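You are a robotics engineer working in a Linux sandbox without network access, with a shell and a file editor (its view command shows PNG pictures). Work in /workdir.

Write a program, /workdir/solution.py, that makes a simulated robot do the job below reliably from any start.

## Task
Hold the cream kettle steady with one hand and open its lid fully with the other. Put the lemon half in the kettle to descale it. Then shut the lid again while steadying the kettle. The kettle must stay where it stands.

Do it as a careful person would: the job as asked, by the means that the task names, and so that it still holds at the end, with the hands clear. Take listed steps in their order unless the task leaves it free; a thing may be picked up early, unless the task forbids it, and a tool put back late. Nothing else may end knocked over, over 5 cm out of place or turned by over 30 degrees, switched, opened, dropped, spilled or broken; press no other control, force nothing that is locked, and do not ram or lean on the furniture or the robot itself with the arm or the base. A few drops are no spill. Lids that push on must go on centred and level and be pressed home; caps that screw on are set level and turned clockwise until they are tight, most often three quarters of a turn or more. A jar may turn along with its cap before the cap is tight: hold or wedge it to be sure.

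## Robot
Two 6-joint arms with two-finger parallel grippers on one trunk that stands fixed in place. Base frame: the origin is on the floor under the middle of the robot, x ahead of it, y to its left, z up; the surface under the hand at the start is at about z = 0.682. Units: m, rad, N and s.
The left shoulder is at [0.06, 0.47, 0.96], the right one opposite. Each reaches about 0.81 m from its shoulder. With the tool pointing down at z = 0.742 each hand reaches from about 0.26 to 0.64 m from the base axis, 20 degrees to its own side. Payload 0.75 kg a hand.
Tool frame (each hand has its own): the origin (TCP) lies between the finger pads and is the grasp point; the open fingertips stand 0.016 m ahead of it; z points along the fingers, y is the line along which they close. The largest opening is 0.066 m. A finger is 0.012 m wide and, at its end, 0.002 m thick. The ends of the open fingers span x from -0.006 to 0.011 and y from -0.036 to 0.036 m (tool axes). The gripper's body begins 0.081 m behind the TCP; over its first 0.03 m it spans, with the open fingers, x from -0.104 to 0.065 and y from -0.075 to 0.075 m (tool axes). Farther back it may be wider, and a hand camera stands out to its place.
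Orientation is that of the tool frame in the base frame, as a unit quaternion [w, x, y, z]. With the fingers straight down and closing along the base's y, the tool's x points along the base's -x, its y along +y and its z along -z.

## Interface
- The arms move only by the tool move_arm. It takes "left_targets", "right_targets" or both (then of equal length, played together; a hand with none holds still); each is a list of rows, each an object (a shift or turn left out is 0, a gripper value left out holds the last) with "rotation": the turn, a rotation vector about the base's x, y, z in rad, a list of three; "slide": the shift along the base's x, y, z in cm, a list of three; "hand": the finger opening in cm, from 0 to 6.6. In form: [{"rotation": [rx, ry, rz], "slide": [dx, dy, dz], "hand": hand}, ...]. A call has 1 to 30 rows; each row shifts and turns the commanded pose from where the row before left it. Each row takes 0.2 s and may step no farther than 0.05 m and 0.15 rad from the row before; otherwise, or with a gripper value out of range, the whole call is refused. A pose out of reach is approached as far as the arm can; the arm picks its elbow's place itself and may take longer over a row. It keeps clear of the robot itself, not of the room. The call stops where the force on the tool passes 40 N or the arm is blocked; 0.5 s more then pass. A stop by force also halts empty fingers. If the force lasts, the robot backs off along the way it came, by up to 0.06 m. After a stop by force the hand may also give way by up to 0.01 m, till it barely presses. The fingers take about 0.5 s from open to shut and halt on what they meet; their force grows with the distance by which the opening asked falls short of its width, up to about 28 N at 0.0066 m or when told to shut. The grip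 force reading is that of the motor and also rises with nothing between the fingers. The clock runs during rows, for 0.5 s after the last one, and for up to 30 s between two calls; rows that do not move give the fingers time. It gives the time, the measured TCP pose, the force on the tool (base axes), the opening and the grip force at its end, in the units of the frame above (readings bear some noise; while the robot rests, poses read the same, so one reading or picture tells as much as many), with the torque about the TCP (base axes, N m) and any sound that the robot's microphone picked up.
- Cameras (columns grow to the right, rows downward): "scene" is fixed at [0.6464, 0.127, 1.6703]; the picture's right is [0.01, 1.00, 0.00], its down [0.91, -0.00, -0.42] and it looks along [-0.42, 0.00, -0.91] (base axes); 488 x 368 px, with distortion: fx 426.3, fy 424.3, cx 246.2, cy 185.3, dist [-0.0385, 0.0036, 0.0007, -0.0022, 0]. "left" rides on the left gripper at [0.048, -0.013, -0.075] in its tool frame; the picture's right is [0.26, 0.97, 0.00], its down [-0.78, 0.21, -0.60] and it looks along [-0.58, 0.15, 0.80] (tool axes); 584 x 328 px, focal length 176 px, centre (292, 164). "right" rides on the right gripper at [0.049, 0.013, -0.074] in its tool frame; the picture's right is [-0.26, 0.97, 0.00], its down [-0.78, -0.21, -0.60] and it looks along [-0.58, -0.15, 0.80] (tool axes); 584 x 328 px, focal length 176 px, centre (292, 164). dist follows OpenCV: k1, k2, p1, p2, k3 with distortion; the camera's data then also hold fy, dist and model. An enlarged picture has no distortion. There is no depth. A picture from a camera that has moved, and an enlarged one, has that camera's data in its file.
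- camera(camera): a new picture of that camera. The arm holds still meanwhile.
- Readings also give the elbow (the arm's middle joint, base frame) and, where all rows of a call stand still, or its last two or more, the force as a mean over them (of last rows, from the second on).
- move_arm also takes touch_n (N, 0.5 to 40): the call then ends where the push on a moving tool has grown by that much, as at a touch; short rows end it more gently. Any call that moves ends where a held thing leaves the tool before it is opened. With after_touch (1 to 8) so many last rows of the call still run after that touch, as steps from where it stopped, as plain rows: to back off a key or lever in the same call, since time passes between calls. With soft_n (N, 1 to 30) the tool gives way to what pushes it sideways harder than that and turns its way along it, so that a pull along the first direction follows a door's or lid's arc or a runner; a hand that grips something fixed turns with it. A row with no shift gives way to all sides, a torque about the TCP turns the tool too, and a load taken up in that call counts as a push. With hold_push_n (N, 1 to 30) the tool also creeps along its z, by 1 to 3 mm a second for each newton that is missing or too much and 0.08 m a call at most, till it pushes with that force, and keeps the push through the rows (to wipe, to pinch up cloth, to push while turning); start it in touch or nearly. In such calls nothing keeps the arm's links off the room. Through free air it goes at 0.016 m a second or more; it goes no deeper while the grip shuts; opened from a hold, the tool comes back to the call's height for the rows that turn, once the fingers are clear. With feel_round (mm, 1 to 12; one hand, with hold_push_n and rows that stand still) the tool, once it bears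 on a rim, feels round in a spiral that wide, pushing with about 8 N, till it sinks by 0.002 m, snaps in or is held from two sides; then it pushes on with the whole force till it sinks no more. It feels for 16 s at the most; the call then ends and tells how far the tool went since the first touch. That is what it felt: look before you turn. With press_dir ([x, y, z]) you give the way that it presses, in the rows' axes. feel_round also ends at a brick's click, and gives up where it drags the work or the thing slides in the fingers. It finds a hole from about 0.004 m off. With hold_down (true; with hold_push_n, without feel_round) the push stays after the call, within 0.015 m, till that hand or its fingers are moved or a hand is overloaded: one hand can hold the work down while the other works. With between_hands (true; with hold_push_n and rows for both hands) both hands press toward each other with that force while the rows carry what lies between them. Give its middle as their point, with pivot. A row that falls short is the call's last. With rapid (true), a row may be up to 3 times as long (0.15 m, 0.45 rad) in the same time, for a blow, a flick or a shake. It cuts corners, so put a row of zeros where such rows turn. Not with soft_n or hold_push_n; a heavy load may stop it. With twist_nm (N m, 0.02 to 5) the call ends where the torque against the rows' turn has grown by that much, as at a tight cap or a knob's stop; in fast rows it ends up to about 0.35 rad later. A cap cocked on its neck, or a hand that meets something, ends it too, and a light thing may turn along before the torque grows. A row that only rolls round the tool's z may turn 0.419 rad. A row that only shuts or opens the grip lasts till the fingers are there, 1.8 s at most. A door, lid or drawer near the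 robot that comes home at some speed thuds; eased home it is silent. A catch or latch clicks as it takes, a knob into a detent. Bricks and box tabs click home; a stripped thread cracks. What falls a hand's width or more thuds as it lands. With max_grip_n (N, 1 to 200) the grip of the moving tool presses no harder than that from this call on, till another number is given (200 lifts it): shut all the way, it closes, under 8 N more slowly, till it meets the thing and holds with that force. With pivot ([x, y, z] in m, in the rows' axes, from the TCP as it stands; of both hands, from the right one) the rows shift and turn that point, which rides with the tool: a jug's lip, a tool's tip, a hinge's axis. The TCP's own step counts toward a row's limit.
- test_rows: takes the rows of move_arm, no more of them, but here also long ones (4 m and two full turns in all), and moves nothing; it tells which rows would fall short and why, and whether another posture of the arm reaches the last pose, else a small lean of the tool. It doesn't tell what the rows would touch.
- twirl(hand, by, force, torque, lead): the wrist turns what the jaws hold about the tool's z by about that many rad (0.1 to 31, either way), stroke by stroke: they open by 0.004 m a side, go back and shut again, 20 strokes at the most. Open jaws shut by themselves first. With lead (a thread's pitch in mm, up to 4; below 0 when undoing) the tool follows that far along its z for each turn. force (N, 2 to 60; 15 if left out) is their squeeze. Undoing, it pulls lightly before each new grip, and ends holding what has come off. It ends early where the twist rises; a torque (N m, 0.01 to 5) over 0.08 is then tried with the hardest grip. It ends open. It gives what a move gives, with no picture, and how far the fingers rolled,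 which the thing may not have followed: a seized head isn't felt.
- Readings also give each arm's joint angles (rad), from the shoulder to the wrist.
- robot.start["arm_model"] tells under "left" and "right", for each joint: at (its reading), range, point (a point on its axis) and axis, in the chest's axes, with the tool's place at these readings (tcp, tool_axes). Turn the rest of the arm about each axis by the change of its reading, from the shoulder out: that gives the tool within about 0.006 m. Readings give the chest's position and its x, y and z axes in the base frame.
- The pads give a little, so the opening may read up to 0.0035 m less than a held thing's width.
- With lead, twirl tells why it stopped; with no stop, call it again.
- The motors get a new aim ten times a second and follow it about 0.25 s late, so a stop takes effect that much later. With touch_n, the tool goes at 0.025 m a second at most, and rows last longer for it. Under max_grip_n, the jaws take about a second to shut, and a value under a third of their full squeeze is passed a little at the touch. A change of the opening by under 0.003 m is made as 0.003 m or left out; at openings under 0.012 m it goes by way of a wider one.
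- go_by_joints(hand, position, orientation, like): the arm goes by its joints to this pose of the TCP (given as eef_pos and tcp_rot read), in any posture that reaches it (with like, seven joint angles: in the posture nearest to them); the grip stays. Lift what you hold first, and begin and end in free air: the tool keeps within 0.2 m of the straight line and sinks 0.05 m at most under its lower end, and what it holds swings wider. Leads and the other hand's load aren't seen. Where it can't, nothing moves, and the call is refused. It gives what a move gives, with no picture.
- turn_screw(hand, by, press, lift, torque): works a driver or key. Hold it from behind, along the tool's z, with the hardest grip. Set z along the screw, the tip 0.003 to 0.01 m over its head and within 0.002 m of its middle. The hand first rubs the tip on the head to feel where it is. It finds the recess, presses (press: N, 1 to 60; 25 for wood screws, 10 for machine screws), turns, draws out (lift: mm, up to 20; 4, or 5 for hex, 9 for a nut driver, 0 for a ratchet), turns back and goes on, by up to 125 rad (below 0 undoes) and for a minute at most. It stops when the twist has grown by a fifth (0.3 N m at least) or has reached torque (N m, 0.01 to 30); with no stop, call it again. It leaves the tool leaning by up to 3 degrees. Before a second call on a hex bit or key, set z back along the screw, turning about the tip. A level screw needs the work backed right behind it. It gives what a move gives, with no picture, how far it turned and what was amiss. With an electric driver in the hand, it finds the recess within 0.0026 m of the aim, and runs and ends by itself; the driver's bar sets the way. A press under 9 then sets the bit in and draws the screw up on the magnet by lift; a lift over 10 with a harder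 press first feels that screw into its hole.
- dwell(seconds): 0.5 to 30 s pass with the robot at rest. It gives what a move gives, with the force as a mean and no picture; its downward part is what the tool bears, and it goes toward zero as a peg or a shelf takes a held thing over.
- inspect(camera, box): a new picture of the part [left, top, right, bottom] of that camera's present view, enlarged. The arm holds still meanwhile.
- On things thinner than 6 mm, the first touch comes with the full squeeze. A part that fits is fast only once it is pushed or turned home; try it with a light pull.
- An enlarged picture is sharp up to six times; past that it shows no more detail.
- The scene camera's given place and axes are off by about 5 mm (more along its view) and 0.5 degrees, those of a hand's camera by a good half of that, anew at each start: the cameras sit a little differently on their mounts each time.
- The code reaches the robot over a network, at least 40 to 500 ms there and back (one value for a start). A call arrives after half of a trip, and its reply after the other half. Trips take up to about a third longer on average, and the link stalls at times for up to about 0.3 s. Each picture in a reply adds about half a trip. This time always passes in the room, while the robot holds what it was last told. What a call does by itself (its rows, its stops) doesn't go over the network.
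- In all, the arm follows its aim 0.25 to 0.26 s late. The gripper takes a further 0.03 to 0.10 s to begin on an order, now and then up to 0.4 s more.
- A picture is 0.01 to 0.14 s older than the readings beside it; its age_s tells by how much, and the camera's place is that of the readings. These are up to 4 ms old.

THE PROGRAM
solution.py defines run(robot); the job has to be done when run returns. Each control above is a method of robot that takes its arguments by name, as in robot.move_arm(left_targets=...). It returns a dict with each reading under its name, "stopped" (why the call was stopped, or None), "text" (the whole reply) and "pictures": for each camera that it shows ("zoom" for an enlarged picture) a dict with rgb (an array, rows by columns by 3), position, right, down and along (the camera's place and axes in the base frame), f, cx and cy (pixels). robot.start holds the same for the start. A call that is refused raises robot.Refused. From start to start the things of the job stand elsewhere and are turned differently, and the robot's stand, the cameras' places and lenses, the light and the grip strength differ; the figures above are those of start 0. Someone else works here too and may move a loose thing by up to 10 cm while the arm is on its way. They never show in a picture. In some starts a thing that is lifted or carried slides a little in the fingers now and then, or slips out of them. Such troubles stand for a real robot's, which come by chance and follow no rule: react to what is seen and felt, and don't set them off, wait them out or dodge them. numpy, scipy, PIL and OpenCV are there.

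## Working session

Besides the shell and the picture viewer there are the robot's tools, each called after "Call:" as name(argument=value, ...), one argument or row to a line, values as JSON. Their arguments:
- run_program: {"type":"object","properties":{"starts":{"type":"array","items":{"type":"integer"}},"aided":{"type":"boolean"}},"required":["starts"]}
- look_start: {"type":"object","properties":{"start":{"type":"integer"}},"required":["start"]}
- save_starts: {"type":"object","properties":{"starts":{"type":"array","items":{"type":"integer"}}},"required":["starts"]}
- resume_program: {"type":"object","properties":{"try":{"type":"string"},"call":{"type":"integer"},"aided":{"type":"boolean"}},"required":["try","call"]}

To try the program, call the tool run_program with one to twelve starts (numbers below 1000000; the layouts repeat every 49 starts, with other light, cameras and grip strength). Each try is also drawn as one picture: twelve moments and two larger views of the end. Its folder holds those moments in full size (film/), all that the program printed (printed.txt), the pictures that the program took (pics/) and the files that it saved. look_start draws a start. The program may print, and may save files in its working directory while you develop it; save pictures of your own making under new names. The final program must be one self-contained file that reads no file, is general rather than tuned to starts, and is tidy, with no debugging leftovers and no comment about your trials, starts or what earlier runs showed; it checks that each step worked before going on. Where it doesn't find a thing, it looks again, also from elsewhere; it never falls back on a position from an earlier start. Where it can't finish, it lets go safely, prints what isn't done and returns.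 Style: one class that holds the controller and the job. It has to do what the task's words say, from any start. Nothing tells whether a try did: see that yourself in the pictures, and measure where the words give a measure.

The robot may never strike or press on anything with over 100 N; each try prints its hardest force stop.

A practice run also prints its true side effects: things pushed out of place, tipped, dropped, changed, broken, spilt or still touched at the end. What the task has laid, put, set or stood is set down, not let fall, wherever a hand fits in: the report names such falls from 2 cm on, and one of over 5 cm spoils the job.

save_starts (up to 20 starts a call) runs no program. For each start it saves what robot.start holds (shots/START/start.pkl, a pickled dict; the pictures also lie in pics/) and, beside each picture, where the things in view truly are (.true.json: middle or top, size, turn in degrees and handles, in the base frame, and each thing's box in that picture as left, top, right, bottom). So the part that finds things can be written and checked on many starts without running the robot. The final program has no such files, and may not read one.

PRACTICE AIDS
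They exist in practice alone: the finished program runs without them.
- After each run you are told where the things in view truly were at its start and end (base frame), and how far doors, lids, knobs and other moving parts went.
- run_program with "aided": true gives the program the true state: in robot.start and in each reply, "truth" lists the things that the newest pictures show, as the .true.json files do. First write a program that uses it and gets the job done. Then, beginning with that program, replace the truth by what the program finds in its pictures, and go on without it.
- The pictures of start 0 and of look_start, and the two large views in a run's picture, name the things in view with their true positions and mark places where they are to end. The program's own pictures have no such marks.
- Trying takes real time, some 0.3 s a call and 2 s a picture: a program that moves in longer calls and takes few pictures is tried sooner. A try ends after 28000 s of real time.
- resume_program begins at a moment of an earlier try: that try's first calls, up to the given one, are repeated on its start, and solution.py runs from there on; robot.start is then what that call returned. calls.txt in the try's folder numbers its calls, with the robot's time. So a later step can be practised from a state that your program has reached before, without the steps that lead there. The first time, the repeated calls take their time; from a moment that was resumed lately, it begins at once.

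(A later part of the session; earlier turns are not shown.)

```bash
cd /workdir && cat src/a_geometry.py src/b_planner.py
```

```text
"""Steady a kettle, open its lid, put a lemon half in it and shut the lid again.

One hand holds the kettle's handle. The other swings the lid by its knob or, where it cannot reach
behind the open lid, frees the catch by the knob and lifts the lid from below with one finger.
Outline models matched to the pictures give the places of the things and the errors of the arms.

Kettle axes: the origin is on the counter under the middle of the body, x points to the handle,
y runs along the hinge and z is up. Units are m, rad and N.
"""
from types import SimpleNamespace

import cv2
import numpy as np
from scipy.spatial.distance import cdist
from scipy.spatial.transform import Rotation

# ---------------------------------------------------------------- the robot

HANDS = ("left", "right")
OTHER = {"left": "right", "right": "left"}
SIDE = {"left": 1.0, "right": -1.0}
SHOULDER = {hand: np.array([0.06, 0.47 * SIDE[hand], 0.96]) for hand in HANDS}
UPPER_ARM = np.array([0.06, 0.0, 0.3])
FOREARM, TOOL = 0.3, 0.2
JOINT_LOW = np.array([-3.054, -1.815, 0.035, -3.054, -1.833, -3.054])
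JOINT_HIGH = np.array([3.054, 1.222, 3.107, 3.054, 2.199, 3.054])
STIFFNESS = np.array([110.0, 145.0, 200.0, 40.0, 40.0, 10.0])  # N m / rad
WIDE = 0.066
FINGERTIP, PAD_MIDDLE = 0.015, 0.0025  # along the tool's z and x
COUNTER = 0.682
CLUTTER_TOP, CLUTTER_BACK = 0.79, 0.72  # the arms keep above and in front of the other things
BOARD_FRONT, BOARD_TOP = 0.18, 0.833  # the board that carries the arms
SAFE_FRONT, SAFE_RIGHT = 0.36, -0.16  # from here on a thing is well inside the counter's edges
X, Y, Z = np.eye(3)

# Balls that fill a finger from its tip back, as x, y beyond the pad, z and radius in tool axes.
FINGER_BALLS = np.array(
    [[0.001, 0.002, 0.011, 0.005]]
    + [[side * x, y, z, radius] for x, y, z, radius in (
        (0.006, 0.004, 0.0, 0.005), (0.010, 0.007, -0.015, 0.007),
        (0.013, 0.011, -0.032, 0.011), (0.016, 0.015, -0.055, 0.017)) for side in (1, -1)])
PALM_BALLS = np.array(
    [[x, y, -0.089, 0.021] for x in (-0.014, 0.014) for y in (-0.06, -0.03, 0.0, 0.03, 0.06)]
    + [[0.05, y, -0.086, 0.021] for y in (-0.014, 0.014)]
    + [[-0.008, y, -0.12, 0.035] for y in (-0.015, 0.015)]
    + [[-0.055, 0.0, -0.112, 0.028], [-0.083, 0.0, -0.112, 0.032], [0.0, 0.0, -0.16, 0.04]])
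BALL_RADII = np.r_[np.repeat(FINGER_BALLS[:, 3], 2), PALM_BALLS[:, 3], np.full(9, 0.047)]
BALLS = np.arange(len(BALL_RADII))  # the fingers' come first, in pairs from the tips back

# ---------------------------------------------------------------- the things

BODY_HEIGHTS = np.array([0.0134, 0.05, 0.11, 0.1915])
BODY_RADII = np.array([0.0775, 0.0769, 0.0664, 0.0598])
RIM_RADIUS, RIM_TOP = 0.0576, 0.196
LID_RADIUS, LID_FRONT, LID_BOTTOM, LID_TOP = 0.0584, -0.047, 0.1925, 0.204
HINGE = np.array([0.0615, 0.0, 0.199])
KNOB, KNOB_RADIUS = np.array([-0.0135, 0.0, 0.2225]), 0.0118
SPOUT = np.array([-0.064, 0.0, 0.183])
SWITCH = np.array([0.05, -0.087, 0.022])
HANDLE_RADIUS = 0.0108
HANDLE_KNOTS = np.array([[0.055, 0.1758], [0.08, 0.1795], [0.1048, 0.1781], [0.1132, 0.173],
                         [0.1182, 0.1647], [0.122, 0.1412], [0.1251, 0.0896], [0.1211, 0.0575],
                         [0.1135, 0.0485], [0.1015, 0.0441], [0.07, 0.0394]])
AJAR, OPEN = np.radians(2.9), np.radians(82.0)  # resting on the catch; against the stop
LEMON_RADIUS = 0.0265


# ---------------------------------------------------------------- geometry

def unit(vectors):
    vectors = np.asarray(vectors, float)
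    return vectors / np.maximum(np.linalg.norm(vectors, axis=-1, keepdims=True), 1e-12)


def spin(axis, angle):
    """Rotation matrices about the x, y or z axis (0, 1, 2) for an array of angles."""
    angle = np.asarray(angle, float)
    a, b = (axis + 1) % 3, (axis + 2) % 3
    turn = np.zeros(angle.shape + (3, 3))
    turn[..., axis, axis] = 1.0
    turn[..., a, a] = turn[..., b, b] = np.cos(angle)
    turn[..., b, a] = np.sin(angle)
    turn[..., a, b] = -np.sin(angle)
    return turn


def turned(turn, vectors):
    return (turn @ np.asarray(vectors, float)[..., None])[..., 0]


def turn_between(start, end):
    return Rotation.from_matrix(end @ start.T).as_rotvec()


def resample(curve, count):
    """Evenly spaced points along a polyline."""
    length = np.r_[0.0, np.cumsum(np.linalg.norm(np.diff(curve, axis=0), axis=1))]
    at = np.linspace(0.0, length[-1], count)
    return np.stack([np.interp(at, length, column) for column in curve.T], axis=1)


HANDLE = resample(np.insert(HANDLE_KNOTS, 1, 0.0, axis=1), 46)
HANDLE_TANGENTS = unit(np.gradient(HANDLE, axis=0))


def swung(points, angle):
    """Where points of the shut lid lie when the lid is open by this angle."""
    return HINGE + turned(spin(1, angle), points - HINGE)


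def tool_turn(azimuth, elevation, flip, across=Z):
    """The tool's axes when it comes from this direction and closes at right angles to `across`."""
    z = -np.stack(np.broadcast_arrays(np.cos(elevation) * np.cos(azimuth),
                                      np.cos(elevation) * np.sin(azimuth), np.sin(elevation)), -1)
    y = unit(np.cross(across, z)) * np.asarray(flip)[..., None]
    return np.stack([np.cross(y, z), y, z], axis=-1)


def grid(*axes):
    return [values.ravel() for values in np.meshgrid(*axes, indexing="ij")]


# ---------------------------------------------------------------- kinematics

def forward(hand, joints):
    """The TCP, the tool's axes, the elbow and the wrist for joint vectors."""
    waist, shoulder, elbow, roll, pitch, twist = np.moveaxis(joints, -1, 0)
    turn = spin(2, waist) @ spin(1, shoulder)
    elbow_at = SHOULDER[hand] + turn @ UPPER_ARM
    turn = turn @ spin(1, elbow)
    wrist_at = elbow_at + FOREARM * turn[..., 2]
    turn = turn @ spin(2, roll) @ spin(1, pitch) @ spin(2, twist)
    return wrist_at + TOOL * turn[..., 2], turn, elbow_at, wrist_at


def inverse(hand, position, turn, bend):
    """Joint vectors for tool poses, the wrist bent to this side (1 or -1); NaN out of reach."""
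    wrist = position - TOOL * turn[..., 2] - SHOULDER[hand]
    upper, crook = np.linalg.norm(UPPER_ARM), np.arctan2(UPPER_ARM[0], UPPER_ARM[2])
    cosine = ((wrist ** 2).sum(-1) - upper ** 2 - FOREARM ** 2) / (2 * upper * FOREARM)
    fold = np.arccos(np.where(np.abs(cosine) <= 1, cosine, np.nan))
    waist = np.arctan2(wrist[..., 1], wrist[..., 0])
    lean = (np.arctan2(np.hypot(wrist[..., 0], wrist[..., 1]), wrist[..., 2])
            - np.arctan2(FOREARM * np.sin(fold), upper + FOREARM * np.cos(fold)))
    rest = np.swapaxes(spin(2, waist) @ spin(1, lean + fold), -1, -2) @ turn
    return np.stack([waist, lean - crook, fold + crook,
                     np.arctan2(bend * rest[..., 1, 2], bend * rest[..., 0, 2]),
                     bend * np.arccos(np.clip(rest[..., 2, 2], -1, 1)),
                     np.arctan2(bend * rest[..., 2, 1], -bend * rest[..., 2, 0])], axis=-1)


def jacobian(hand, joints):
    """How the TCP moves with each joint."""
    moved = forward(hand, joints + 1e-6 * np.eye(6))[0]
    return (moved - forward(hand, joints)[0]).T / 1e-6


def lag(hand, joints):
    """How far each joint's command leads its reading: a share for the weight, and friction's either way."""
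    position, turn, elbow, wrist = forward(hand, joints)
    outward = turned(spin(2, joints[0]), X)
    about_elbow = (0.8 * wrist + 0.9 * (position - 0.1 * turn[:, 2]) - 1.7 * elbow) @ outward
    about_shoulder = about_elbow + 2.7 * (elbow - SHOULDER[hand]) @ outward
    return (np.array([0.0, -0.0028 - 0.0242 * about_shoulder, 0.0015 - 0.0125 * about_elbow, 0.0, -0.0007, 0.0]),
            np.array([0.0035, 0.0098 + 0.0109 * about_shoulder, 0.0088, 0.003, 0.005, 0.003]))


def limit_room(joints):
    return np.minimum(joints - JOINT_LOW, JOINT_HIGH - joints).min(-1)


# ---------------------------------------------------------------- clearances

def arm_balls(hand, joints, gap):
    """Centres of the balls (see BALL_RADII) that fill the gripper and the arm."""
    position, turn, elbow, wrist = forward(hand, joints)
    sides = np.tile([1.0, -1.0], len(FINGER_BALLS))[:, None]
    fingers = np.repeat(FINGER_BALLS[:, :3], 2, axis=0) * (X + Z + sides * Y)
    fingers = fingers + sides * Y * np.broadcast_to(gap, joints.shape[:-1])[..., None, None] / 2
    palm = np.broadcast_to(PALM_BALLS[:, :3], joints.shape[:-1] + (len(PALM_BALLS), 3))
    gripper = np.concatenate([fingers, palm], -2) @ np.swapaxes(turn, -1, -2) + position[..., None, :]
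    links = [wrist + (elbow - wrist) * share for share in np.linspace(0.0, 1.0, 7)]
    links += [elbow + (SHOULDER[hand] - elbow) * share for share in (0.25, 0.5)]
    return np.concatenate([gripper, np.stack(links, -2)], -2)


def kettle_distance(points, lid):
    """Distance from points in kettle axes to the kettle with its lid at this angle."""
    radius, height = np.hypot(points[..., 0], points[..., 1]), points[..., 2]
    wall = np.hypot(radius - np.interp(height, BODY_HEIGHTS, BODY_RADII),
                    np.maximum(height - RIM_TOP, 0.0))
    shut = swung(points, -np.asarray(lid))
    beside = np.maximum(np.hypot(shut[..., 0], shut[..., 1]) - LID_RADIUS, LID_FRONT - shut[..., 0])
    beyond = np.maximum(shut[..., 2] - LID_TOP, LID_BOTTOM - shut[..., 2])
    disc = np.hypot(np.maximum(beside, 0.0), np.maximum(beyond, 0.0))
    handle = cdist(points.reshape(-1, 3), HANDLE[::2]).min(1).reshape(radius.shape) - HANDLE_RADIUS
    return np.min([wall, disc, handle, np.linalg.norm(shut - KNOB, axis=-1) - KNOB_RADIUS,
                   np.linalg.norm(points - SPOUT, axis=-1) - 0.014,
                   np.linalg.norm(points - SWITCH, axis=-1) - 0.045], axis=0)


def room_distance(points):
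    """Distance to the counter, the robot's board and the space left to the other things."""
    x, y, z = np.moveaxis(points, -1, 0)
    board = np.hypot(np.maximum(x - BOARD_FRONT, 0.0), np.maximum(z - BOARD_TOP, 0.0))
    outside = np.maximum(np.minimum(0.17 - y, 0.63 - x), 0.0)
    clutter = np.hypot(outside, np.maximum(z - CLUTTER_TOP, 0.0))
    return np.min([z - COUNTER, board, clutter, CLUTTER_BACK - x], axis=0)


def in_kettle_axes(kettle, points):
    """Points of the base frame in the axes of a kettle given by its x, y and yaw."""
    return (points - [kettle[0], kettle[1], COUNTER]) @ spin(2, kettle[2])


def clearance(balls, kettle, lid):
    """The room between each of an arm's balls and the kettle or the furniture."""
    from_kettle = kettle_distance(in_kettle_axes(kettle, balls), np.asarray(lid)[..., None])
    return np.minimum(from_kettle, room_distance(balls)) - BALL_RADII


def room_between(balls, others):
    """The room between each of an arm's balls and the other arm's."""
    gaps = (cdist(balls.reshape(-1, 3), others) - BALL_RADII).min(1)
    return gaps.reshape(balls.shape[:-1]) - BALL_RADII


def shortfall(value, wanted, scale):
    return (np.maximum(wanted - value, 0.0) / scale) ** 2


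# ---------------------------------------------------------------- grips

STANDOFF = 0.09
HANDLE_GAP, KNOB_GAP, DROP_GAP = 0.044, 0.048, 0.06
UNLATCHED = 0.2
SLOT = np.array([-0.0495, 0.0, 0.1985])  # between the rim and the lid's front edge, behind the spout
FORK_AXES = np.stack([Y, Z, X], 1)  # level, pointing at the handle, one finger above the other
FORK_LIDS = np.radians([-2.0, 12.0, 24.0, 35.0, 46.0, 65.0, 83.0])
FORK_TURNS = [0.0, 0.08, 0.25, 0.4, 0.55, 0.85, 1.0]  # shares of the way from the first pose to the last
FORK_DEPTHS = [0.0, 0.0, 0.12, 0.55, 1.0, 1.0, 1.0]
FIRST_LEVER = 0.097  # from the hinge to the fingertip when it has just got under the lid
SHIFT_WAY = np.array([0.0, 0.33, 0.67, 1.0, 1.0, 1.0, 1.0, 1.0, 1.0, 1.0])  # shares of the way and of the roll
SHIFT_ROLL = np.array([0.0, 0.0, 0.0, 0.0, 0.0, 0.25, 0.5, 0.75, 1.0, 1.0])
SHIFT_LIFT = np.r_[np.full(9, 0.012), 0.0]
SHIFT_ROLL_LIFT = np.array([0.0, 0.0, 0.0, 0.0, 0.008, 0.028, 0.03, 0.028, 0.024, LEMON_RADIUS])
HOLD_BONUS = 2.0  # in the planner's costs, for leaving the hand on the handle


def to_base(kettle, position, turn):
    """Poses in kettle axes as poses in the base frame."""
    yaw = spin(2, kettle[2])
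    return position @ yaw.T + [kettle[0], kettle[1], COUNTER], yaw @ turn


def backed(position, turn, distance):
    return position - np.asarray(distance)[..., None] * turn[..., 2], turn


def raised(position, turn, height):
    return position + height * Z, turn


def handle_pose(grip):
    turn = tool_turn(grip["azimuth"], grip["elevation"], grip["flip"], HANDLE_TANGENTS[grip["at"]])
    return backed(HANDLE[grip["at"]], turn @ spin(2, grip["roll"]), grip["shy"])


def knob_pose(grip, lid):
    """The tool on the knob; it turns with the lid by the share `follow`, the rest slips in the pads."""
    slip = (1 - grip["follow"]) * grip["sweep"] / 2
    normal = turned(spin(1, slip), Z)
    turn = spin(1, grip["follow"] * lid) @ tool_turn(grip["azimuth"], grip["elevation"], grip["flip"], normal)
    return backed(swung(KNOB - 0.002 * Z, lid) - PAD_MIDDLE * turn[..., 0], turn, 0.005)


def fork_pose(grip, lid, gap=WIDE, tip=None):
    """The tool with its lower fingertip under the lid at this angle, or at the point `tip`."""
    share, depth = np.interp(lid, FORK_LIDS, FORK_TURNS), np.interp(lid, FORK_LIDS, FORK_DEPTHS)
    turn = (spin(1, grip["pitch"] + share * (grip["last_pitch"] - grip["pitch"]))
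            @ spin(2, grip["skew"] + share * grip["veer"]) @ spin(0, share * grip["roll"]) @ FORK_AXES)
    if tip is None:
        lever = FIRST_LEVER + depth * (grip["lever"] - FIRST_LEVER)
        tip = swung(np.stack(np.broadcast_arrays(HINGE[0] - lever, 0.0, LID_BOTTOM), -1), lid)
    tip = tip + (0.01 * np.sin(grip["skew"]) * (1 - depth) + grip["aside"] * depth)[..., None] * Y
    lower = turned(turn, FINGERTIP * Z - np.asarray(gap)[..., None] / 2 * Y)
    turn = turn @ spin(2, (1 - grip["flip"]) * np.pi / 2)
    return tip - lower - PAD_MIDDLE * turn[..., 0], turn


def lemon_pose(grip, lemon):
    """The tool round the lemon's rim, which lies on the counter or, with the cut side up, above it."""
    turn = tool_turn(grip["azimuth"], grip["elevation"], grip["flip"])
    x, y, cut_side_up = lemon
    if cut_side_up > 0.5:
        position = np.array([x, y, COUNTER + LEMON_RADIUS]) + 0.003 * turn[..., 2]
    else:
        tip = np.stack(np.broadcast_arrays(x, y, COUNTER + 0.002 + 0.005 * np.cos(grip["elevation"])), -1)
        position = tip + 0.009 * turn[..., 2] * (X + Y) - FINGERTIP * turn[..., 2]
    return position - PAD_MIDDLE * turn[..., 0], turn


def shift_poses(grip, lemon):
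    """The tool as it moves the lemon low over the counter and, if the grip says so, rolls it onto its edge."""
    position, turn = lemon_pose(grip, lemon)
    start = np.array([lemon[0], lemon[1], COUNTER + LEMON_RADIUS * lemon[2]])
    held = turned(np.swapaxes(turn, -1, -2), position - start)
    rolling = grip["roll"] != 0
    centre = np.stack([start[0] + SHIFT_WAY * (grip["x"] - start[0]), start[1] + SHIFT_WAY * (grip["y"] - start[1]),
                       start[2] + SHIFT_LIFT + rolling * SHIFT_ROLL_LIFT], -1)
    turn = (tool_turn(grip["azimuth"], grip["elevation"] - SHIFT_ROLL * grip["dip"], grip["flip"])
            @ spin(2, SHIFT_ROLL * grip["roll"]))
    return centre + turned(turn, held), turn


def drop_pose(grip, lowered=True):
    """The tool with the lemon in the kettle's mouth or, before it is lowered, clear above the rim."""
    turn = tool_turn(grip["azimuth"], grip["elevation"], grip["flip"]) @ spin(2, grip["roll"])
    height = RIM_TOP + (grip["height"] if lowered else 0.042)
    return backed(np.stack(np.broadcast_arrays(-grip["ahead"], 0.0, height), -1), turn, grip["shy"])


# ---------------------------------------------------------------- planning

def candidates(**axes):
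    """Every combination of these values, as columns that broadcast along a track."""
    return {name: values[:, None] for name, values in zip(axes, grid(*axes.values()))}


def only(grips, wanted):
    return {name: column[wanted.ravel()] for name, column in grips.items()}


def around(step):
    return np.radians(np.arange(0.0, 360.0, step))


def joined(*poses):
    """Poses of all candidates, one after the other along the track."""
    shapes = [np.broadcast_shapes(position.shape[:-1], turn.shape[:-2]) for position, turn in poses]
    return (np.concatenate([np.broadcast_to(p, s + (3,)) for (p, _), s in zip(poses, shapes)], 1),
            np.concatenate([np.broadcast_to(t, s + (3, 3)) for (_, t), s in zip(poses, shapes)], 1))


def rank(hand, grips, track, gaps, lids, kettle, dislike, touching=False, keep=300):
    """The grips whose track the arm can follow with all but the touching balls clear, best first."""
    stretch = np.linalg.norm(track[0] - TOOL * track[1][..., 2] - SHOULDER[hand], axis=-1).max(1)
    near = np.flatnonzero(stretch < 0.596)
    joints = np.concatenate([inverse(hand, track[0][near], track[1][near], bend) for bend in (1, -1)])
    source = np.tile(near, 2)
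    room, bent = limit_room(joints).min(1), np.abs(joints[..., 4]).min(1)
    smooth = np.abs(np.diff(joints, axis=1)).max((1, 2)) < 1.2
    cost = (dislike[source, 0] + shortfall(-stretch[source], -0.51, 0.03) + shortfall(room, 0.45, 0.25)
            + shortfall(-stretch[source], -0.575, 0.006) + shortfall(bent, 0.55, 0.18)
            + 0.03 * np.abs(joints[:, 0, [3, 5]]).sum(1))
    usable = np.flatnonzero(smooth & (room > 0.12) & (bent > 0.2))
    usable = usable[np.argsort(cost[usable])]
    gaps = np.broadcast_to(gaps, track[0].shape[:2])
    touching = np.broadcast_to(touching, (len(stretch), len(BALLS)))
    plans = []
    while len(usable) and len(plans) < keep:
        batch, usable = usable[:1000], usable[1000:]
        balls = arm_balls(hand, joints[batch], gaps[source[batch]])
        rooms = np.where(touching[source[batch], None], 1.0, clearance(balls, kettle, lids)).min((1, 2))
        plans += [SimpleNamespace(hand=hand, cost=cost[k] + shortfall(room, 0.012, 0.007), joints=joints[k], balls=swept,
                                  grip={name: column[source[k], 0] for name, column in grips.items()})
                  for k, room, swept in zip(batch, rooms, balls) if room > 0.001]
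    return sorted(plans, key=lambda plan: plan.cost)[:keep]


def handle_plans(hand, kettle):
    grips = candidates(at=[6, 8, 10, 13, 16, 19, 22], azimuth=around(7.5),
                       elevation=np.radians([0, 12, 24, 36, 48, 60]), flip=[1, -1],
                       roll=[-0.35, 0.0, 0.35], shy=[-0.003, 0.006])
    grips = only(grips, np.abs((handle_pose(grips)[1][..., 2] * HANDLE_TANGENTS[grips["at"]]).sum(-1)) < 0.8)
    pose = handle_pose(grips)
    slant = np.abs((pose[1][..., 2] * HANDLE_TANGENTS[grips["at"]]).sum(-1))
    track = joined(backed(*pose, STANDOFF), backed(*pose, 0.04), pose, pose)
    dislike = shortfall(-slant, -0.4, 0.25) + 0.3 * (grips["flip"] < 0) + 3.0 * (grips["roll"] != 0) + 2.0 * (grips["shy"] > 0)
    lids, gaps = np.array([0.0, 0.0, 0.0, OPEN]), np.array([HANDLE_GAP] * 3 + [0.034])
    return rank(hand, grips, to_base(kettle, *track), gaps, lids, kettle, dislike, BALLS < 2, 600)


def knob_plans(hand, kettle, sweep):
    """Grips on the knob that take the lid from shut to the angle `sweep`."""
    whole = sweep == OPEN
    grips = candidates(azimuth=around(12), elevation=np.radians([17, 22, 30, 38, 46, 55, 65, 78]),
                       follow=np.linspace(0.0, 1.0, 6 if whole else 1), flip=[1, -1], sweep=[sweep])
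    lids = np.linspace(0.0, sweep, 7 if whole else 2)
    swing = knob_pose(grips, lids)
    track = joined(backed(*knob_pose(grips, lids[:1]), STANDOFF), swing,
                   backed(*knob_pose(grips, lids[-1:]), STANDOFF - 0.02))
    normals = turned(spin(1, lids), Z)
    skew = np.abs((swing[1][..., 1] * normals).sum(-1)).max(1, keepdims=True)
    rise = -(swing[1][..., 2] * normals).sum(-1).max(1, keepdims=True)
    dislike = (skew / 0.25) ** 2 + shortfall(rise, 0.5, 0.2) + 100 * ((skew > 0.45) | (rise < 0.25))
    return rank(hand, grips, to_base(kettle, *track), KNOB_GAP, np.r_[0.0, lids, sweep], kettle, dislike, BALLS < 6)


def hook_hold(grips, lids):
    """How far the upper finger reaches over the lid's edge, and the angle by which the lid can lag behind it."""
    position, turn = fork_pose(grips, lids, grips["gap"])
    tip = position + turned(turn, FINGERTIP * Z + (grips["flip"] * grips["gap"] / 2)[..., None] * Y)
    finger = swung(tip[..., None, :] - np.linspace(0.0, 0.06, 13)[:, None] * turn[..., None, :, 2], -lids[:, None])
    overlap = np.minimum(LID_RADIUS - np.hypot(finger[..., 0], finger[..., 1]), finger[..., 0] - LID_FRONT)
    angles = (finger[..., 2] - LID_TOP) / np.maximum(HINGE[0] - finger[..., 0], 0.01)
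    return overlap[..., 0], np.where(overlap > 0, angles, 1.0).min(-1)


def fork_plans(hand, kettle):
    """Ways to get one finger under the lid's front edge, lift it, and later hook it with the other."""
    toward = in_kettle_axes(kettle, SHOULDER[hand])
    side = -np.sign(toward[1])
    grips = candidates(pitch=np.radians([38, 46, 54]), skew=side * np.radians([-12, 0, 12, 24, 34, 42, 50]),
                       last_pitch=np.radians([15, 30, 42, 54]), veer=side * np.radians([-12, 0, 15]),
                       roll=side * np.radians([0, 30, 60]), lever=[0.042, 0.055], aside=side * np.array([0.0, 0.018]),
                       gap=[0.042, 0.05, 0.058, WIDE], flip=[1, -1])
    hooked = FORK_LIDS[-3:]
    overlap, play = hook_hold(grips, hooked)
    overlap, last_play = overlap.min(1, keepdims=True), play[:, :1]
    wanted = (overlap > 0.009) & (play.min(1, keepdims=True) > 0.04) & (last_play < 0.36)
    dislike = ((grips["skew"] / 0.45) ** 2 + ((grips["pitch"] - 0.8) / 0.2) ** 2 + (grips["roll"] / 1.0) ** 2
               + (grips["veer"] / 0.6) ** 2 + shortfall(overlap, 0.02, 0.007) + shortfall(-last_play, -0.25, 0.07))
    grips, dislike = only(grips, wanted), dislike[wanted][:, None]
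    entry = fork_pose(grips, FORK_LIDS[:1], tip=SLOT)
    last = fork_pose(grips, FORK_LIDS[-1:])
    track = joined(backed(*entry, STANDOFF), entry, fork_pose(grips, FORK_LIDS),
                   fork_pose(grips, hooked[::-2], grips["gap"]), fork_pose(grips, hooked[-1:], grips["gap"]),
                   backed(*last, 0.04), backed(*last, STANDOFF))
    lids = np.clip(np.r_[AJAR, AJAR, FORK_LIDS, hooked[::-2], OPEN, OPEN, OPEN], AJAR, OPEN)
    gaps = np.where(np.isin(np.arange(len(lids)), [9, 10]), grips["gap"], WIDE)
    lower_finger = (BALLS < 18) & (BALLS % 2 == (grips["flip"] > 0))
    return rank(hand, grips, to_base(kettle, *track), gaps, lids, kettle, dislike, lower_finger)


def pick_plans(hand, kettle, lemon):
    grips = candidates(azimuth=around(10), elevation=np.radians([44, 50, 57, 65, 75, 85]), flip=[1, -1])
    pose = lemon_pose(grips, lemon)
    track = joined(backed(*pose, STANDOFF), backed(*pose, 0.05), pose, raised(*pose, 0.06))
    dislike = shortfall(grips["elevation"], 1.1, 0.3) + 0.5 * (grips["flip"] < 0)
    return rank(hand, grips, track, WIDE, OPEN, kettle, dislike, BALLS < 6)


def drop_plans(hand, kettle):
    grips = candidates(azimuth=around(10), elevation=np.radians([15, 25, 35, 45, 57, 70]), flip=[1, -1],
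                       height=[-0.014, 0.0, 0.012, 0.024, 0.034], ahead=[0.008, 0.018], shy=[0.003, 0.012],
                       roll=[-0.5, 0.0, 0.5])
    above = drop_pose(grips, False)
    track = joined(backed(*above, STANDOFF), above, drop_pose(grips))
    dislike = (((grips["height"] + 0.014) / 0.025) ** 2 + 0.5 * (grips["flip"] < 0)
               + 100 * (grips["ahead"] + grips["shy"] - 0.011) + 2 * np.abs(grips["roll"]))
    return rank(hand, grips, to_base(kettle, *track), DROP_GAP, OPEN, kettle, dislike, keep=1000)


def cost_beside(plan, other):
    """A plan's cost while the other arm's balls are there."""
    room = np.inf if other is None else room_between(plan.balls, other).min()
    return plan.cost + shortfall(room, 0.035, 0.015) if room > 0.008 else np.inf


def best_beside(plans, other):
    best, least = None, np.inf
    for plan in plans:
        if plan.cost >= least:
            break
        cost = cost_beside(plan, other)
        if cost < least:
            best, least = plan, cost
    return best, least


def best_carry(picks, drops, other=None):
    """The cost, pick and drop that go best together: the wrist turns little between them and stays bent."""
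    if not picks or not drops:
        return np.inf, None, None
    starts, ends = (np.array([plan.joints[0, 3:] for plan in plans]) for plans in (picks, drops))
    costs = np.add.outer(*([cost_beside(plan, other) for plan in plans] for plans in (picks, drops)))
    costs = np.where(np.outer(starts[:, 1], ends[:, 1]) > 0, costs + 0.4 * cdist(starts, ends), np.inf)
    pick, drop = np.unravel_index(costs.argmin(), costs.shape)
    return costs[pick, drop], picks[pick], drops[drop]


def plan_lid(kettle):
    """Which hand holds the handle and how, and how the other one works the lid."""
    best = SimpleNamespace(cost=80.0, hold=None)
    for holder in HANDS:
        holds, opener = handle_plans(holder, kettle), OTHER[holder]
        if not holds:
            continue
        ways = ([knob_plans(opener, kettle, OPEN)], [knob_plans(opener, kettle, UNLATCHED), fork_plans(opener, kettle)])
        for hold in holds:
            for way in ways:
                cost = hold.cost + 4.0 * (len(way) - 1)
                if not all(way) or cost + sum(plans[0].cost for plans in way) >= best.cost:
                    continue
                chosen, costs = zip(*[best_beside(plans, hold.balls[-1]) for plans in way])
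                if cost + sum(costs) < best.cost:
                    best = SimpleNamespace(cost=cost + sum(costs), hold=hold, knob=chosen[0],
                                           fork=chosen[1] if len(way) > 1 else None)
    return best if best.hold else None


def roll_path(place, azimuth):
    """Where a lemon is let go to come to rest at this place, and how far it rocks past it."""
    rolled = np.pi / 2 * LEMON_RADIUS * np.stack([np.cos(azimuth), np.sin(azimuth)], -1)
    return place - rolled, place + rolled


def lemon_room(kettle, places):
    """The distance from a lemon's middle at these places of the counter to the kettle."""
    points = np.concatenate([places, np.full(places.shape[:-1] + (1,), COUNTER + LEMON_RADIUS)], -1)
    return kettle_distance(in_kettle_axes(kettle, points), OPEN)


def shift_plans(hand, kettle, lemon, places, place_costs):
    """Ways to leave the lemon, cut side up, at one of these places."""
    if lemon[2] > 0.5:
        tilts = dict(elevation=np.radians([45, 57, 70, 82]), dip=[0.0], roll=[0.0])
    else:
        tilts = dict(elevation=np.radians([44, 48, 53]), dip=np.radians([0, 8, 18]), roll=[np.pi, -np.pi])
    grips = candidates(place=np.arange(len(places)), azimuth=around(15), flip=[1, -1], **tilts)
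    place, rolling = places[grips["place"]], grips["roll"] != 0
    release, far = np.where(rolling[..., None], roll_path(place, grips["azimuth"]), place)
    grips["x"], grips["y"] = np.moveaxis(release, -1, 0)
    way = lemon[:2] + np.linspace(0.3, 1.0, 4)[:, None] * (release - lemon[:2])
    room = lemon_room(kettle, np.concatenate([way, far], 1)).min(1, keepdims=True)
    tilt = np.pi - 2 * grips["elevation"] + grips["dip"]
    dislike = (place_costs[grips["place"]] + 8 * np.linalg.norm(release - lemon[:2], axis=-1)
               + shortfall(room, 0.075, 0.025) + rolling * shortfall(tilt, 1.7, 0.2))
    wanted = ((np.minimum(release, far) > [SAFE_FRONT, SAFE_RIGHT]).all(-1) & (room > 0.04) & (~rolling | (tilt > 1.45)))
    grips, dislike = only(grips, wanted), dislike[wanted][:, None]
    poses = shift_poses(grips, lemon)
    first, last = lemon_pose(grips, lemon), (poses[0][:, -1:], poses[1][:, -1:])
    track = joined(backed(*first, STANDOFF), first, poses, backed(*last, STANDOFF))
    return rank(hand, grips, track, WIDE, OPEN, kettle, dislike, BALLS < 10, 30)


def plan_lemon(kettle, lemon, holder, holder_balls):
    """The next move of the lemon: into the kettle, or first to a place where it lies well for that.

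    Lying on its cut side, the lemon can be pinched only by the very fingertips, so it is turned over first.
    """
    drops = {hand: drop_plans(hand, kettle) for hand in HANDS}

    def best_way_in(place):
        picks = {hand: pick_plans(hand, kettle, np.r_[place[:2], 1.0]) for hand in HANDS}
        options = [best_carry(picks[hand], drops[hand]) + (False,) for hand in HANDS]
        if holder:
            cost, pick, drop = best_carry(picks[OTHER[holder]], drops[OTHER[holder]], holder_balls)
            options.append((cost - HOLD_BONUS, pick, drop, True))
        return min(options, key=lambda option: option[0])

    options = [best_way_in(lemon)] if lemon[2] > 0.5 else []
    if not options or options[0][0] > 8.0:
        places = np.stack(grid(SAFE_FRONT + 0.01 + 0.035 * np.arange(5), SAFE_RIGHT + 0.01 + 0.035 * np.arange(8)), 1)
        places = places[lemon_room(kettle, places) > 0.06]
        costs = np.array([best_way_in(place)[0] for place in places])
        for hand in HANDS:
            for plan in shift_plans(hand, kettle, lemon, places[np.isfinite(costs)], costs[np.isfinite(costs)] + 6.0):
                options.append((plan.cost, plan, None, False))
                if holder == OTHER[hand]:
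                    options.append((cost_beside(plan, holder_balls) - HOLD_BONUS, plan, None, True))
    cost, pick, drop, holding = min(options, key=lambda option: option[0], default=(np.inf, None, None, False))
    return SimpleNamespace(pick=pick, drop=drop, holding=holding) if np.isfinite(cost) else None
```

```bash
cd /workdir && cat src/c_vision.py
```

```text
# ---------------------------------------------------------------- outlines

# The estimated state: the kettle's x, y and yaw, the lid's angle, the lemon's x, y and whether its
# cut side is up (1) or down (0), the joints' reading errors and the cameras' mounts.
KETTLE, LID, LEMON = slice(0, 3), 3, slice(4, 7)
SLACK = {"left": slice(7, 13), "right": slice(13, 19)}
MOUNT = {"left": slice(19, 25), "right": slice(25, 31), "scene": slice(31, 37)}
SLACK_SPREAD = np.radians([1.0, 1.0, 1.0, 3.0, 3.0, 3.0])
STATE_SPREAD = np.r_[np.full(7, 1e-4), SLACK_SPREAD, SLACK_SPREAD,
                     np.tile(np.repeat([0.0025, 0.004], 3), 2), np.repeat([0.006, 0.008], 3)]

# Kinds of edge, by how much it counts that the outside is brighter, darker or less yellow.
DARK, CREAM, BRIGHT, EITHER, YELLOW = np.array(
    [[1.0, 0.3, 0.0], [0.7, 1.0, 1.0], [0.0, 1.0, 0.0], [1.0, 1.0, 0.0], [0.0, 0.0, 0.5]])
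ON_KETTLE, ON_LID, ON_LEMON, ON_TOOL = range(4)

# The edges of the right hand's fingers as its camera sees them, y counted from the pad.
FINGER_EDGES = np.array([[[0.0179, -0.02, -0.028], [0.0094, -0.003, 0.0125]],
                         [[-0.001, 0.0, 0.0109], [-0.0112, 0.0, -0.0389]],
                         [[0.0094, 0.003, 0.0125], [0.0179, 0.02, -0.028]],
                         [[-0.0063, 0.0, -0.0443], [-0.0018, 0.0, 0.0021]]])


def rings(radii, heights, count=48):
    angles = np.linspace(0.0, 2 * np.pi, count, endpoint=False)
    return np.vstack([np.c_[radius * np.cos(angles), radius * np.sin(angles), np.full(count, height)]
                      for radius, height in zip(radii, heights)])


QUARTER = np.linspace(0.0, np.pi / 2, 7)
BODY_CLOUD = rings(BODY_RADII, BODY_HEIGHTS)
RIM_CLOUD = rings([RIM_RADIUS] * 2, [BODY_HEIGHTS[-1], RIM_TOP])
LID_CLOUD = np.maximum(rings(LID_RADIUS * np.array([1.0, 1.0, 0.94, 0.75, 0.4]),
                             [0.197, 0.199, 0.2015, 0.2038, 0.206]), [LID_FRONT, -1.0, 0.0])
PLUG_CLOUD = np.maximum(rings([0.052], [LID_BOTTOM]), [LID_FRONT + 0.004, -1.0, 0.0])
KNOB_CLOUD = KNOB + rings(KNOB_RADIUS - 0.004 * (1 - np.sin(2 * QUARTER)), 0.004 * np.cos(2 * QUARTER), 24)
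LEMON_CLOUD = rings(LEMON_RADIUS * np.cos(QUARTER), 0.026 * np.sin(QUARTER), 32)
SPOUT_ANGLES = np.linspace(-0.9, 0.9, 25)
SPOUT_RADII = RIM_RADIUS + 0.0209 * np.exp(-np.abs(SPOUT_ANGLES / 0.3027) ** 1.9)
SPOUT_EDGE = np.c_[-SPOUT_RADII * np.cos(SPOUT_ANGLES), SPOUT_RADII * np.sin(SPOUT_ANGLES), np.full(25, 0.1945)]


def edge(points, tangents, kind, carrier, keep=slice(None)):
    """Outline samples as rows of point, tangent (clockwise in the picture), kind and carrier."""
    return np.c_[points, unit(tangents), np.tile(np.r_[kind, carrier], (len(points), 1))][keep]


def silhouette(cloud, eye, spacing):
    """Points and tangents along the outline of a convex cloud as seen from the eye."""
    along = unit(cloud.mean(0) - eye)
    right = unit(np.cross(along, [0.6, 0.48, 0.64]))
    rays = cloud - eye
    flat = np.c_[rays @ right, rays @ np.cross(along, right)] / np.maximum(rays @ along, 1e-3)[:, None]
    corners = cv2.convexHull(1000 * flat.astype(np.float32), returnPoints=False)[:, 0]
    loop = cloud[np.r_[corners, corners[0]]]
    points = resample(loop, int(np.linalg.norm(np.diff(loop, axis=0), axis=1).sum() / spacing) + 2)[:-1]
    return points, np.roll(points, -1, 0) - np.roll(points, 1, 0)


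def behind_kettle(points, eye, lid):
    """Which of these points, in kettle axes, the body or the lid hides from the eye."""
    steps = np.r_[np.arange(0.002, 0.03, 0.004), np.arange(0.03, 0.26, 0.008)]
    steps = np.minimum(steps, np.linalg.norm(eye - points, axis=1)[:, None])
    probes = points[:, None] + unit(eye - points)[:, None] * steps[..., None]
    height, shut = probes[..., 2], swung(probes, -lid)
    wall = np.interp(height, BODY_HEIGHTS, BODY_RADII) - 0.0025
    in_body = (np.hypot(probes[..., 0], probes[..., 1]) < wall) & (height < RIM_TOP - 0.002)
    in_lid = ((np.hypot(shut[..., 0], shut[..., 1]) < LID_RADIUS - 0.002) & (shut[..., 0] > LID_FRONT + 0.002)
              & (shut[..., 2] > 0.194) & (shut[..., 2] < 0.203))
    return (in_body | in_lid).any(1)


def kettle_outline(state, view):
    eye, lid = in_kettle_axes(state, eye_of(state, view)), state[LID]
    body, tangents = silhouette(BODY_CLOUD, eye, 0.006)
    foot = body[:, 2] < BODY_HEIGHTS[0] + 0.001
    parts = [edge(body, tangents, BRIGHT, ON_KETTLE, foot),
             edge(body, tangents, CREAM, ON_KETTLE, ~foot & (body[:, 2] < 0.175))]
    rim, tangents = silhouette(RIM_CLOUD, eye, 0.005)
    shown = (rim[:, 0] > -0.025) & ((rim[:, 2] < BODY_HEIGHTS[-1] + 0.001) | (lid > 0.3))
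    parts += [edge(rim, tangents, EITHER, ON_KETTLE, shown),
              edge(SPOUT_EDGE, np.gradient(SPOUT_EDGE, axis=0), EITHER, ON_KETTLE)]
    for sense in (1, -1):
        outward = unit(np.cross(sense * HANDLE_TANGENTS, HANDLE - eye))
        parts.append(edge(HANDLE + HANDLE_RADIUS * outward, sense * HANDLE_TANGENTS, DARK, ON_KETTLE))
    cloud = np.vstack([LID_CLOUD, PLUG_CLOUD]) if lid > 0.3 else LID_CLOUD
    brim, tangents = silhouette(cloud, swung(eye, -lid), 0.005)
    parts += [edge(brim, tangents, DARK, ON_LID, (brim[:, 0] > LID_FRONT + 0.002) | (lid > 0.3)),
              edge(*silhouette(KNOB_CLOUD, swung(eye, -lid), 0.003), EITHER, ON_LID)]
    outline = np.vstack(parts)
    points = np.where(outline[:, 9:] == ON_LID, swung(outline[:, :3], lid), outline[:, :3])
    return outline[~behind_kettle(points, eye, lid)]


def lemon_outline(state, view):
    eye, place = eye_of(state, view), np.r_[state[LEMON][:2], COUNTER]
    cloud = LEMON_RADIUS * Z + LEMON_CLOUD * (X + Y - Z) if state[LEMON][2] > 0.5 else LEMON_CLOUD
    points, tangents = silhouette(cloud, eye - place, 0.003)
    hidden = behind_kettle(in_kettle_axes(state, points + place), in_kettle_axes(state, eye), state[LID])
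    return edge(points, tangents, YELLOW, ON_LEMON, ~hidden)


def finger_outline(state, view):
    mirror = -SIDE[view.camera]
    ends = (FINGER_EDGES + np.array([-1, -1, 1, 1])[:, None, None] * view.gap / 2 * Y) * [1.0, mirror, 1.0]
    return np.vstack([edge(np.linspace(start, end, 14), np.tile(mirror * (end - start), (14, 1)), DARK, ON_TOOL)
                      for start, end in ends])


# ---------------------------------------------------------------- pictures

def camera_error(state, view):
    """The turn and shift that take the camera from where it is reported to where it is."""
    mount, given = state[MOUNT[view.camera]], np.asarray(view.picture["position"])
    turn = Rotation.from_rotvec(mount[3:]).as_matrix()
    if view.camera == "scene":
        return turn, given + mount[:3] - turn @ given
    (read_at, true_at), (read, true) = forward(
        view.camera, np.array([view.joints, view.joints + state[SLACK[view.camera]]]))[:2]
    turn = true @ turn @ read.T
    return turn, true_at + true @ (read.T @ (given - read_at) + mount[:3]) - turn @ given


def eye_of(state, view):
    turn, shift = camera_error(state, view)
    return turn @ view.picture["position"] + shift


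def placed(state, view, points, carriers):
    """Outline points in the base frame."""
    if carriers[0] == ON_TOOL:
        position, turn = forward(view.camera, view.joints + state[SLACK[view.camera]])[:2]
        return points @ turn.T + position
    if carriers[0] == ON_LEMON:
        return points + np.r_[state[LEMON][:2], COUNTER]
    points = np.where(carriers[:, None] == ON_LID, swung(points, state[LID]), points)
    return points @ spin(2, state[2]).T + [state[0], state[1], COUNTER]


def camera_axes(picture):
    return np.array([picture["right"], picture["down"], picture["along"]], float)


def pixels(state, view, points):
    """Where points of the base frame appear in the picture."""
    picture = view.picture
    turn, shift = camera_error(state, view)
    local = ((points - shift) @ turn - picture["position"]) @ camera_axes(picture).T
    x, y = np.moveaxis(local[..., :2] / np.maximum(local[..., 2:], 1e-4), -1, 0)
    k1, k2, p1, p2, k3 = picture.get("dist", np.zeros(5))
    square = np.minimum(x * x + y * y, 1.0)
    gain = 1 + square * (k1 + square * (k2 + square * k3))
    x, y = x * gain + 2 * p1 * x * y + p2 * (square + 2 * x * x), y * gain + 2 * p2 * x * y + p1 * (square + 2 * y * y)
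    return np.stack([picture["cx"] + picture["f"] * x, picture["cy"] + picture.get("fy", picture["f"]) * y], -1)


def sample(image, spots):
    spots = (np.clip(spots, -10.0, 1e4) - 0.5).astype(np.float32)
    return cv2.remap(image, spots[..., 0], spots[..., 1], cv2.INTER_LINEAR, borderValue=0)


def channels(view, blur):
    """Brightness and yellowness on a logarithmic scale."""
    logs = np.log(cv2.GaussianBlur(view.picture["rgb"].astype(np.float32), (0, 0), blur) + 12)
    return np.dstack([logs.mean(2), 1.5 * (logs[..., :2].mean(2) - logs[..., 2])])


def gradients(view, blur):
    image = channels(view, blur) * np.float32(np.sqrt(blur) / 8)
    return np.dstack([cv2.Sobel(image, cv2.CV_32F, 1, 0), cv2.Sobel(image, cv2.CV_32F, 0, 1)])


def edge_strength(slopes, spots, normals, kinds):
    """How much the picture looks like the expected edge; one row of spots for each normal."""
    slope = sample(slopes, spots)
    right, down = normals[:, None, :1], normals[:, None, 1:]
    outward = slope[..., :2] * right + slope[..., 2:] * down
    oblique = 1.5 * np.abs(slope[..., :2] * down - slope[..., 2:] * right)
    brighter, darker, paler = kinds.T[..., None]
    light = np.maximum(brighter * outward[..., 0], -darker * outward[..., 0]) - oblique[..., 0]
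    return np.maximum(light, 0.0) + paler * np.maximum(-outward[..., 1] - oblique[..., 1], 0.0)


def certainty(strength):
    return (strength / (strength + 0.03)) ** 2


def visible_outline(state, view, model):
    """The samples of a model's outline that the picture shows, their pixels and their normals."""
    outline = model(state, view)
    if len(outline) == 0:
        return outline, np.zeros((0, 2)), np.zeros((0, 2))
    points = placed(state, view, outline[:, :3], outline[:, 9])
    spots = pixels(state, view, points)
    ahead = pixels(state, view, placed(state, view, outline[:, :3] + 1e-4 * outline[:, 3:6], outline[:, 9]))
    shown = ((spots > 4) & (spots < np.array(view.picture["rgb"].shape[1::-1]) - 4)).all(1)
    if model is not finger_outline:
        eye = eye_of(state, view)
        centres, radii = view.obstacles(state)
        rays, reach = unit(points - eye), np.linalg.norm(points - eye, axis=1)
        along = np.clip(rays @ (centres - eye).T, 0.0, reach[:, None])
        missed = np.linalg.norm(eye + along[..., None] * rays[:, None] - centres, axis=2)
        shown &= (missed > radii + 0.003).all(1)
    return outline[shown], spots[shown], unit(ahead - spots)[shown, ::-1] * [1.0, -1.0]


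def pixel_slopes(state, view, outline, directions):
    """How the outline's pixels move along each of these directions of the state."""
    def spots(moved):
        return pixels(moved, view, placed(moved, view, outline[:, :3], outline[:, 9]))
    here = spots(state)
    return np.stack([spots(state + 1e-3 * direction) - here for direction in directions.T], -1) / 1e-3


def nearest_edges(slopes, spots, normals, kinds, spread):
    """For each sample, the offset along its normal to the likeliest edge, and that edge's weight."""
    offsets = np.arange(-np.ceil(2.5 * spread) - 1, np.ceil(2.5 * spread) + 1.1, 0.5)
    strength = edge_strength(slopes, spots[:, None] + normals[:, None] * offsets[:, None], normals, kinds)
    before, here, after = strength[:, :-2], strength[:, 1:-1], strength[:, 2:]
    weights = certainty(here) * ((here >= before) & (here > after)) * np.exp(-0.5 * (offsets[1:-1] / spread) ** 2)
    between = 0.25 * (before - after) / np.minimum(before - 2 * here + after, -1e-9)
    best = np.arange(len(spots)), weights.argmax(1)
    return (offsets[1:-1] + np.clip(between, -0.3, 0.3))[best], weights[best]


def refine(mean, root, view, model, slopes, step, spreads):
    """Pull the outline onto the picture's edges; the state is mean + root @ step."""
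    for index, spread in enumerate(spreads):
        state = mean + root @ step
        outline, spots, normals = visible_outline(state, view, model)
        if len(outline) < 16:
            return SimpleNamespace(score=0.0, merit=0.0)
        moves = pixel_slopes(state, view, outline, root)
        design, first = (moves * normals[..., None]).sum(1), step
        for _ in range(3):
            offsets, weights = nearest_edges(slopes, spots + moves @ (step - first), normals, outline[:, 6:9], spread)
            trust = weights * min(1.0, 40 / (weights.sum() + 1e-9)) / (spreads[-1] * spread)
            information = design.T @ (design * trust[:, None]) + np.eye(len(step))
            step = step + np.linalg.solve(information, design.T @ (trust * offsets) - step)
    return SimpleNamespace(mean=mean + root @ step, cov=root @ np.linalg.solve(information, root.T),
                           score=weights.mean(), count=len(weights), surprise=step @ step,
                           lid_weights=weights[outline[:, 9] == ON_LID],
                           merit=weights.mean() * np.exp(-0.004 * step @ step))


def fit(mean, cov, view, model):
    """The state that best lays a model's outline on the picture, with its covariance and a score."""
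    outline, spots, normals = visible_outline(mean, view, model)
    if len(outline) < 16:
        return SimpleNamespace(score=0.0, merit=0.0)
    root = np.linalg.cholesky(cov)
    moves = pixel_slopes(mean, view, outline, root)
    sizes, modes = np.linalg.svd((moves * normals[..., None]).sum(1), full_matrices=False)[1:]
    blur = np.clip(sizes[0] / np.sqrt(len(outline)) / 4, 1.0, 4.0)
    guesses = np.random.default_rng(0).normal(size=(4000, 6)) * 1.3
    guesses = (guesses * (sizes[:6] > blur * np.sqrt(len(outline)) / 2)) @ modes[:6]
    shifted = spots[:, None] + np.swapaxes(moves @ guesses.T, 1, 2)
    merits = certainty(edge_strength(gradients(view, blur), shifted, normals, outline[:, 6:9])).mean(0)
    merits *= np.exp(-0.01 * (guesses ** 2).sum(1))
    slopes, fits = gradients(view, 1.0), []
    while len(fits) < 4 and merits.max() > 0:
        best = merits.argmax()
        fits.append(refine(mean, root, view, model, slopes, guesses[best], (2 * blur, 1 + blur, 1.6, 1.2)))
        merits[np.abs(shifted - shifted[:, best, None]).mean((0, 2)) < 2 * blur] = 0.0
    return max(fits, key=lambda found: found.merit, default=SimpleNamespace(score=0.0, merit=0.0))


def loosened(mean, cov, part, value, spread):
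    """The belief with one part of the state replaced by a rough guess."""
    mean, cov = mean.copy(), cov.copy()
    mean[part] = value
    indices = np.atleast_1d(np.arange(len(mean))[part])
    cov[indices], cov[:, indices] = 0.0, 0.0
    cov[indices, indices] = np.square(spread)
    return mean, cov


def peaks(values, places, count, apart):
    """The places of the highest values, each at least this far from those before it."""
    values, found = values.copy(), []
    while len(found) < count and values.max(initial=0.0) > 0:
        found.append(places[values.argmax()])
        values[np.linalg.norm(places - found[-1], axis=1) < apart] = 0.0
    return found


COUNTER_GRID = np.stack(grid(np.arange(0.2, 0.72, 0.005), np.arange(-0.45, 0.45, 0.005)), 1)


def ring_spots(mean, view, radius, height):
    """The pixels of a level circle round each place of the counter's grid, one row for each angle."""
    ring = rings([radius], [COUNTER + height], 20)
    return pixels(mean, view, ring[:, None] + np.pad(COUNTER_GRID, ((0, 0), (0, 1))))


def search_kettle(mean, cov, view):
    """Find the kettle anywhere on the counter: first a dark disc at its height, then the yaw."""
    light = channels(view, 1.5)[..., 0]
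    inside, outside = (ring_spots(mean, view, radius, HINGE[2]) for radius in (0.047, 0.068))
    contrast = np.clip(sample(light, outside) - sample(light, inside), -0.3, 0.6).mean(0)
    contrast *= (sample(light, inside) > 0).mean(0) > 0.7
    slopes, guesses = gradients(view, 2.0), []
    nudges = np.stack(grid([-3.0, 0.0, 3.0], [-3.0, 0.0, 3.0]), 1)
    for place in peaks(contrast, COUNTER_GRID, 6, 0.03) + [mean[:2]]:
        for yaw in around(10):
            guess = np.r_[place, yaw, mean[3:]]
            outline, spots, normals = visible_outline(guess, view, kettle_outline)
            if len(outline) > 60:
                strength = edge_strength(slopes, spots[:, None] + nudges, normals, outline[:, 6:9])
                guesses.append((certainty(strength).mean(0).max(), *guess[KETTLE]))
    guesses = np.array(guesses).reshape(-1, 4)
    fits = [fit(*loosened(mean, cov, KETTLE, guess, [0.008, 0.008, 0.15]), view, kettle_outline)
            for guess in peaks(guesses[:, 0], guesses[:, 1:], 4, 0.3)]
    return max(fits, key=lambda found: found.merit, default=SimpleNamespace(score=0.0))


def search_lemon(mean, cov, view):
    """Find the lemon anywhere on the counter as a yellow dome of its size."""
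    yellow = channels(view, 1.0)[..., 1]
    inside, outside = (sample(yellow, ring_spots(mean, view, radius, 0.008)) for radius in (0.015, 0.036))
    contrast = np.percentile(inside, 30, axis=0) - np.maximum(np.percentile(outside, 70, axis=0), 0.0)
    fits = [fit(*loosened(mean, cov, LEMON, np.r_[place, mean[LEMON][2]], [0.008, 0.008, 1e-4]), view, lemon_outline)
            for place in peaks(np.where(contrast > 0.8, contrast, 0.0), COUNTER_GRID, 1, 0.04)]
    return max(fits, key=lambda found: found.merit, default=SimpleNamespace(score=0.0))
```

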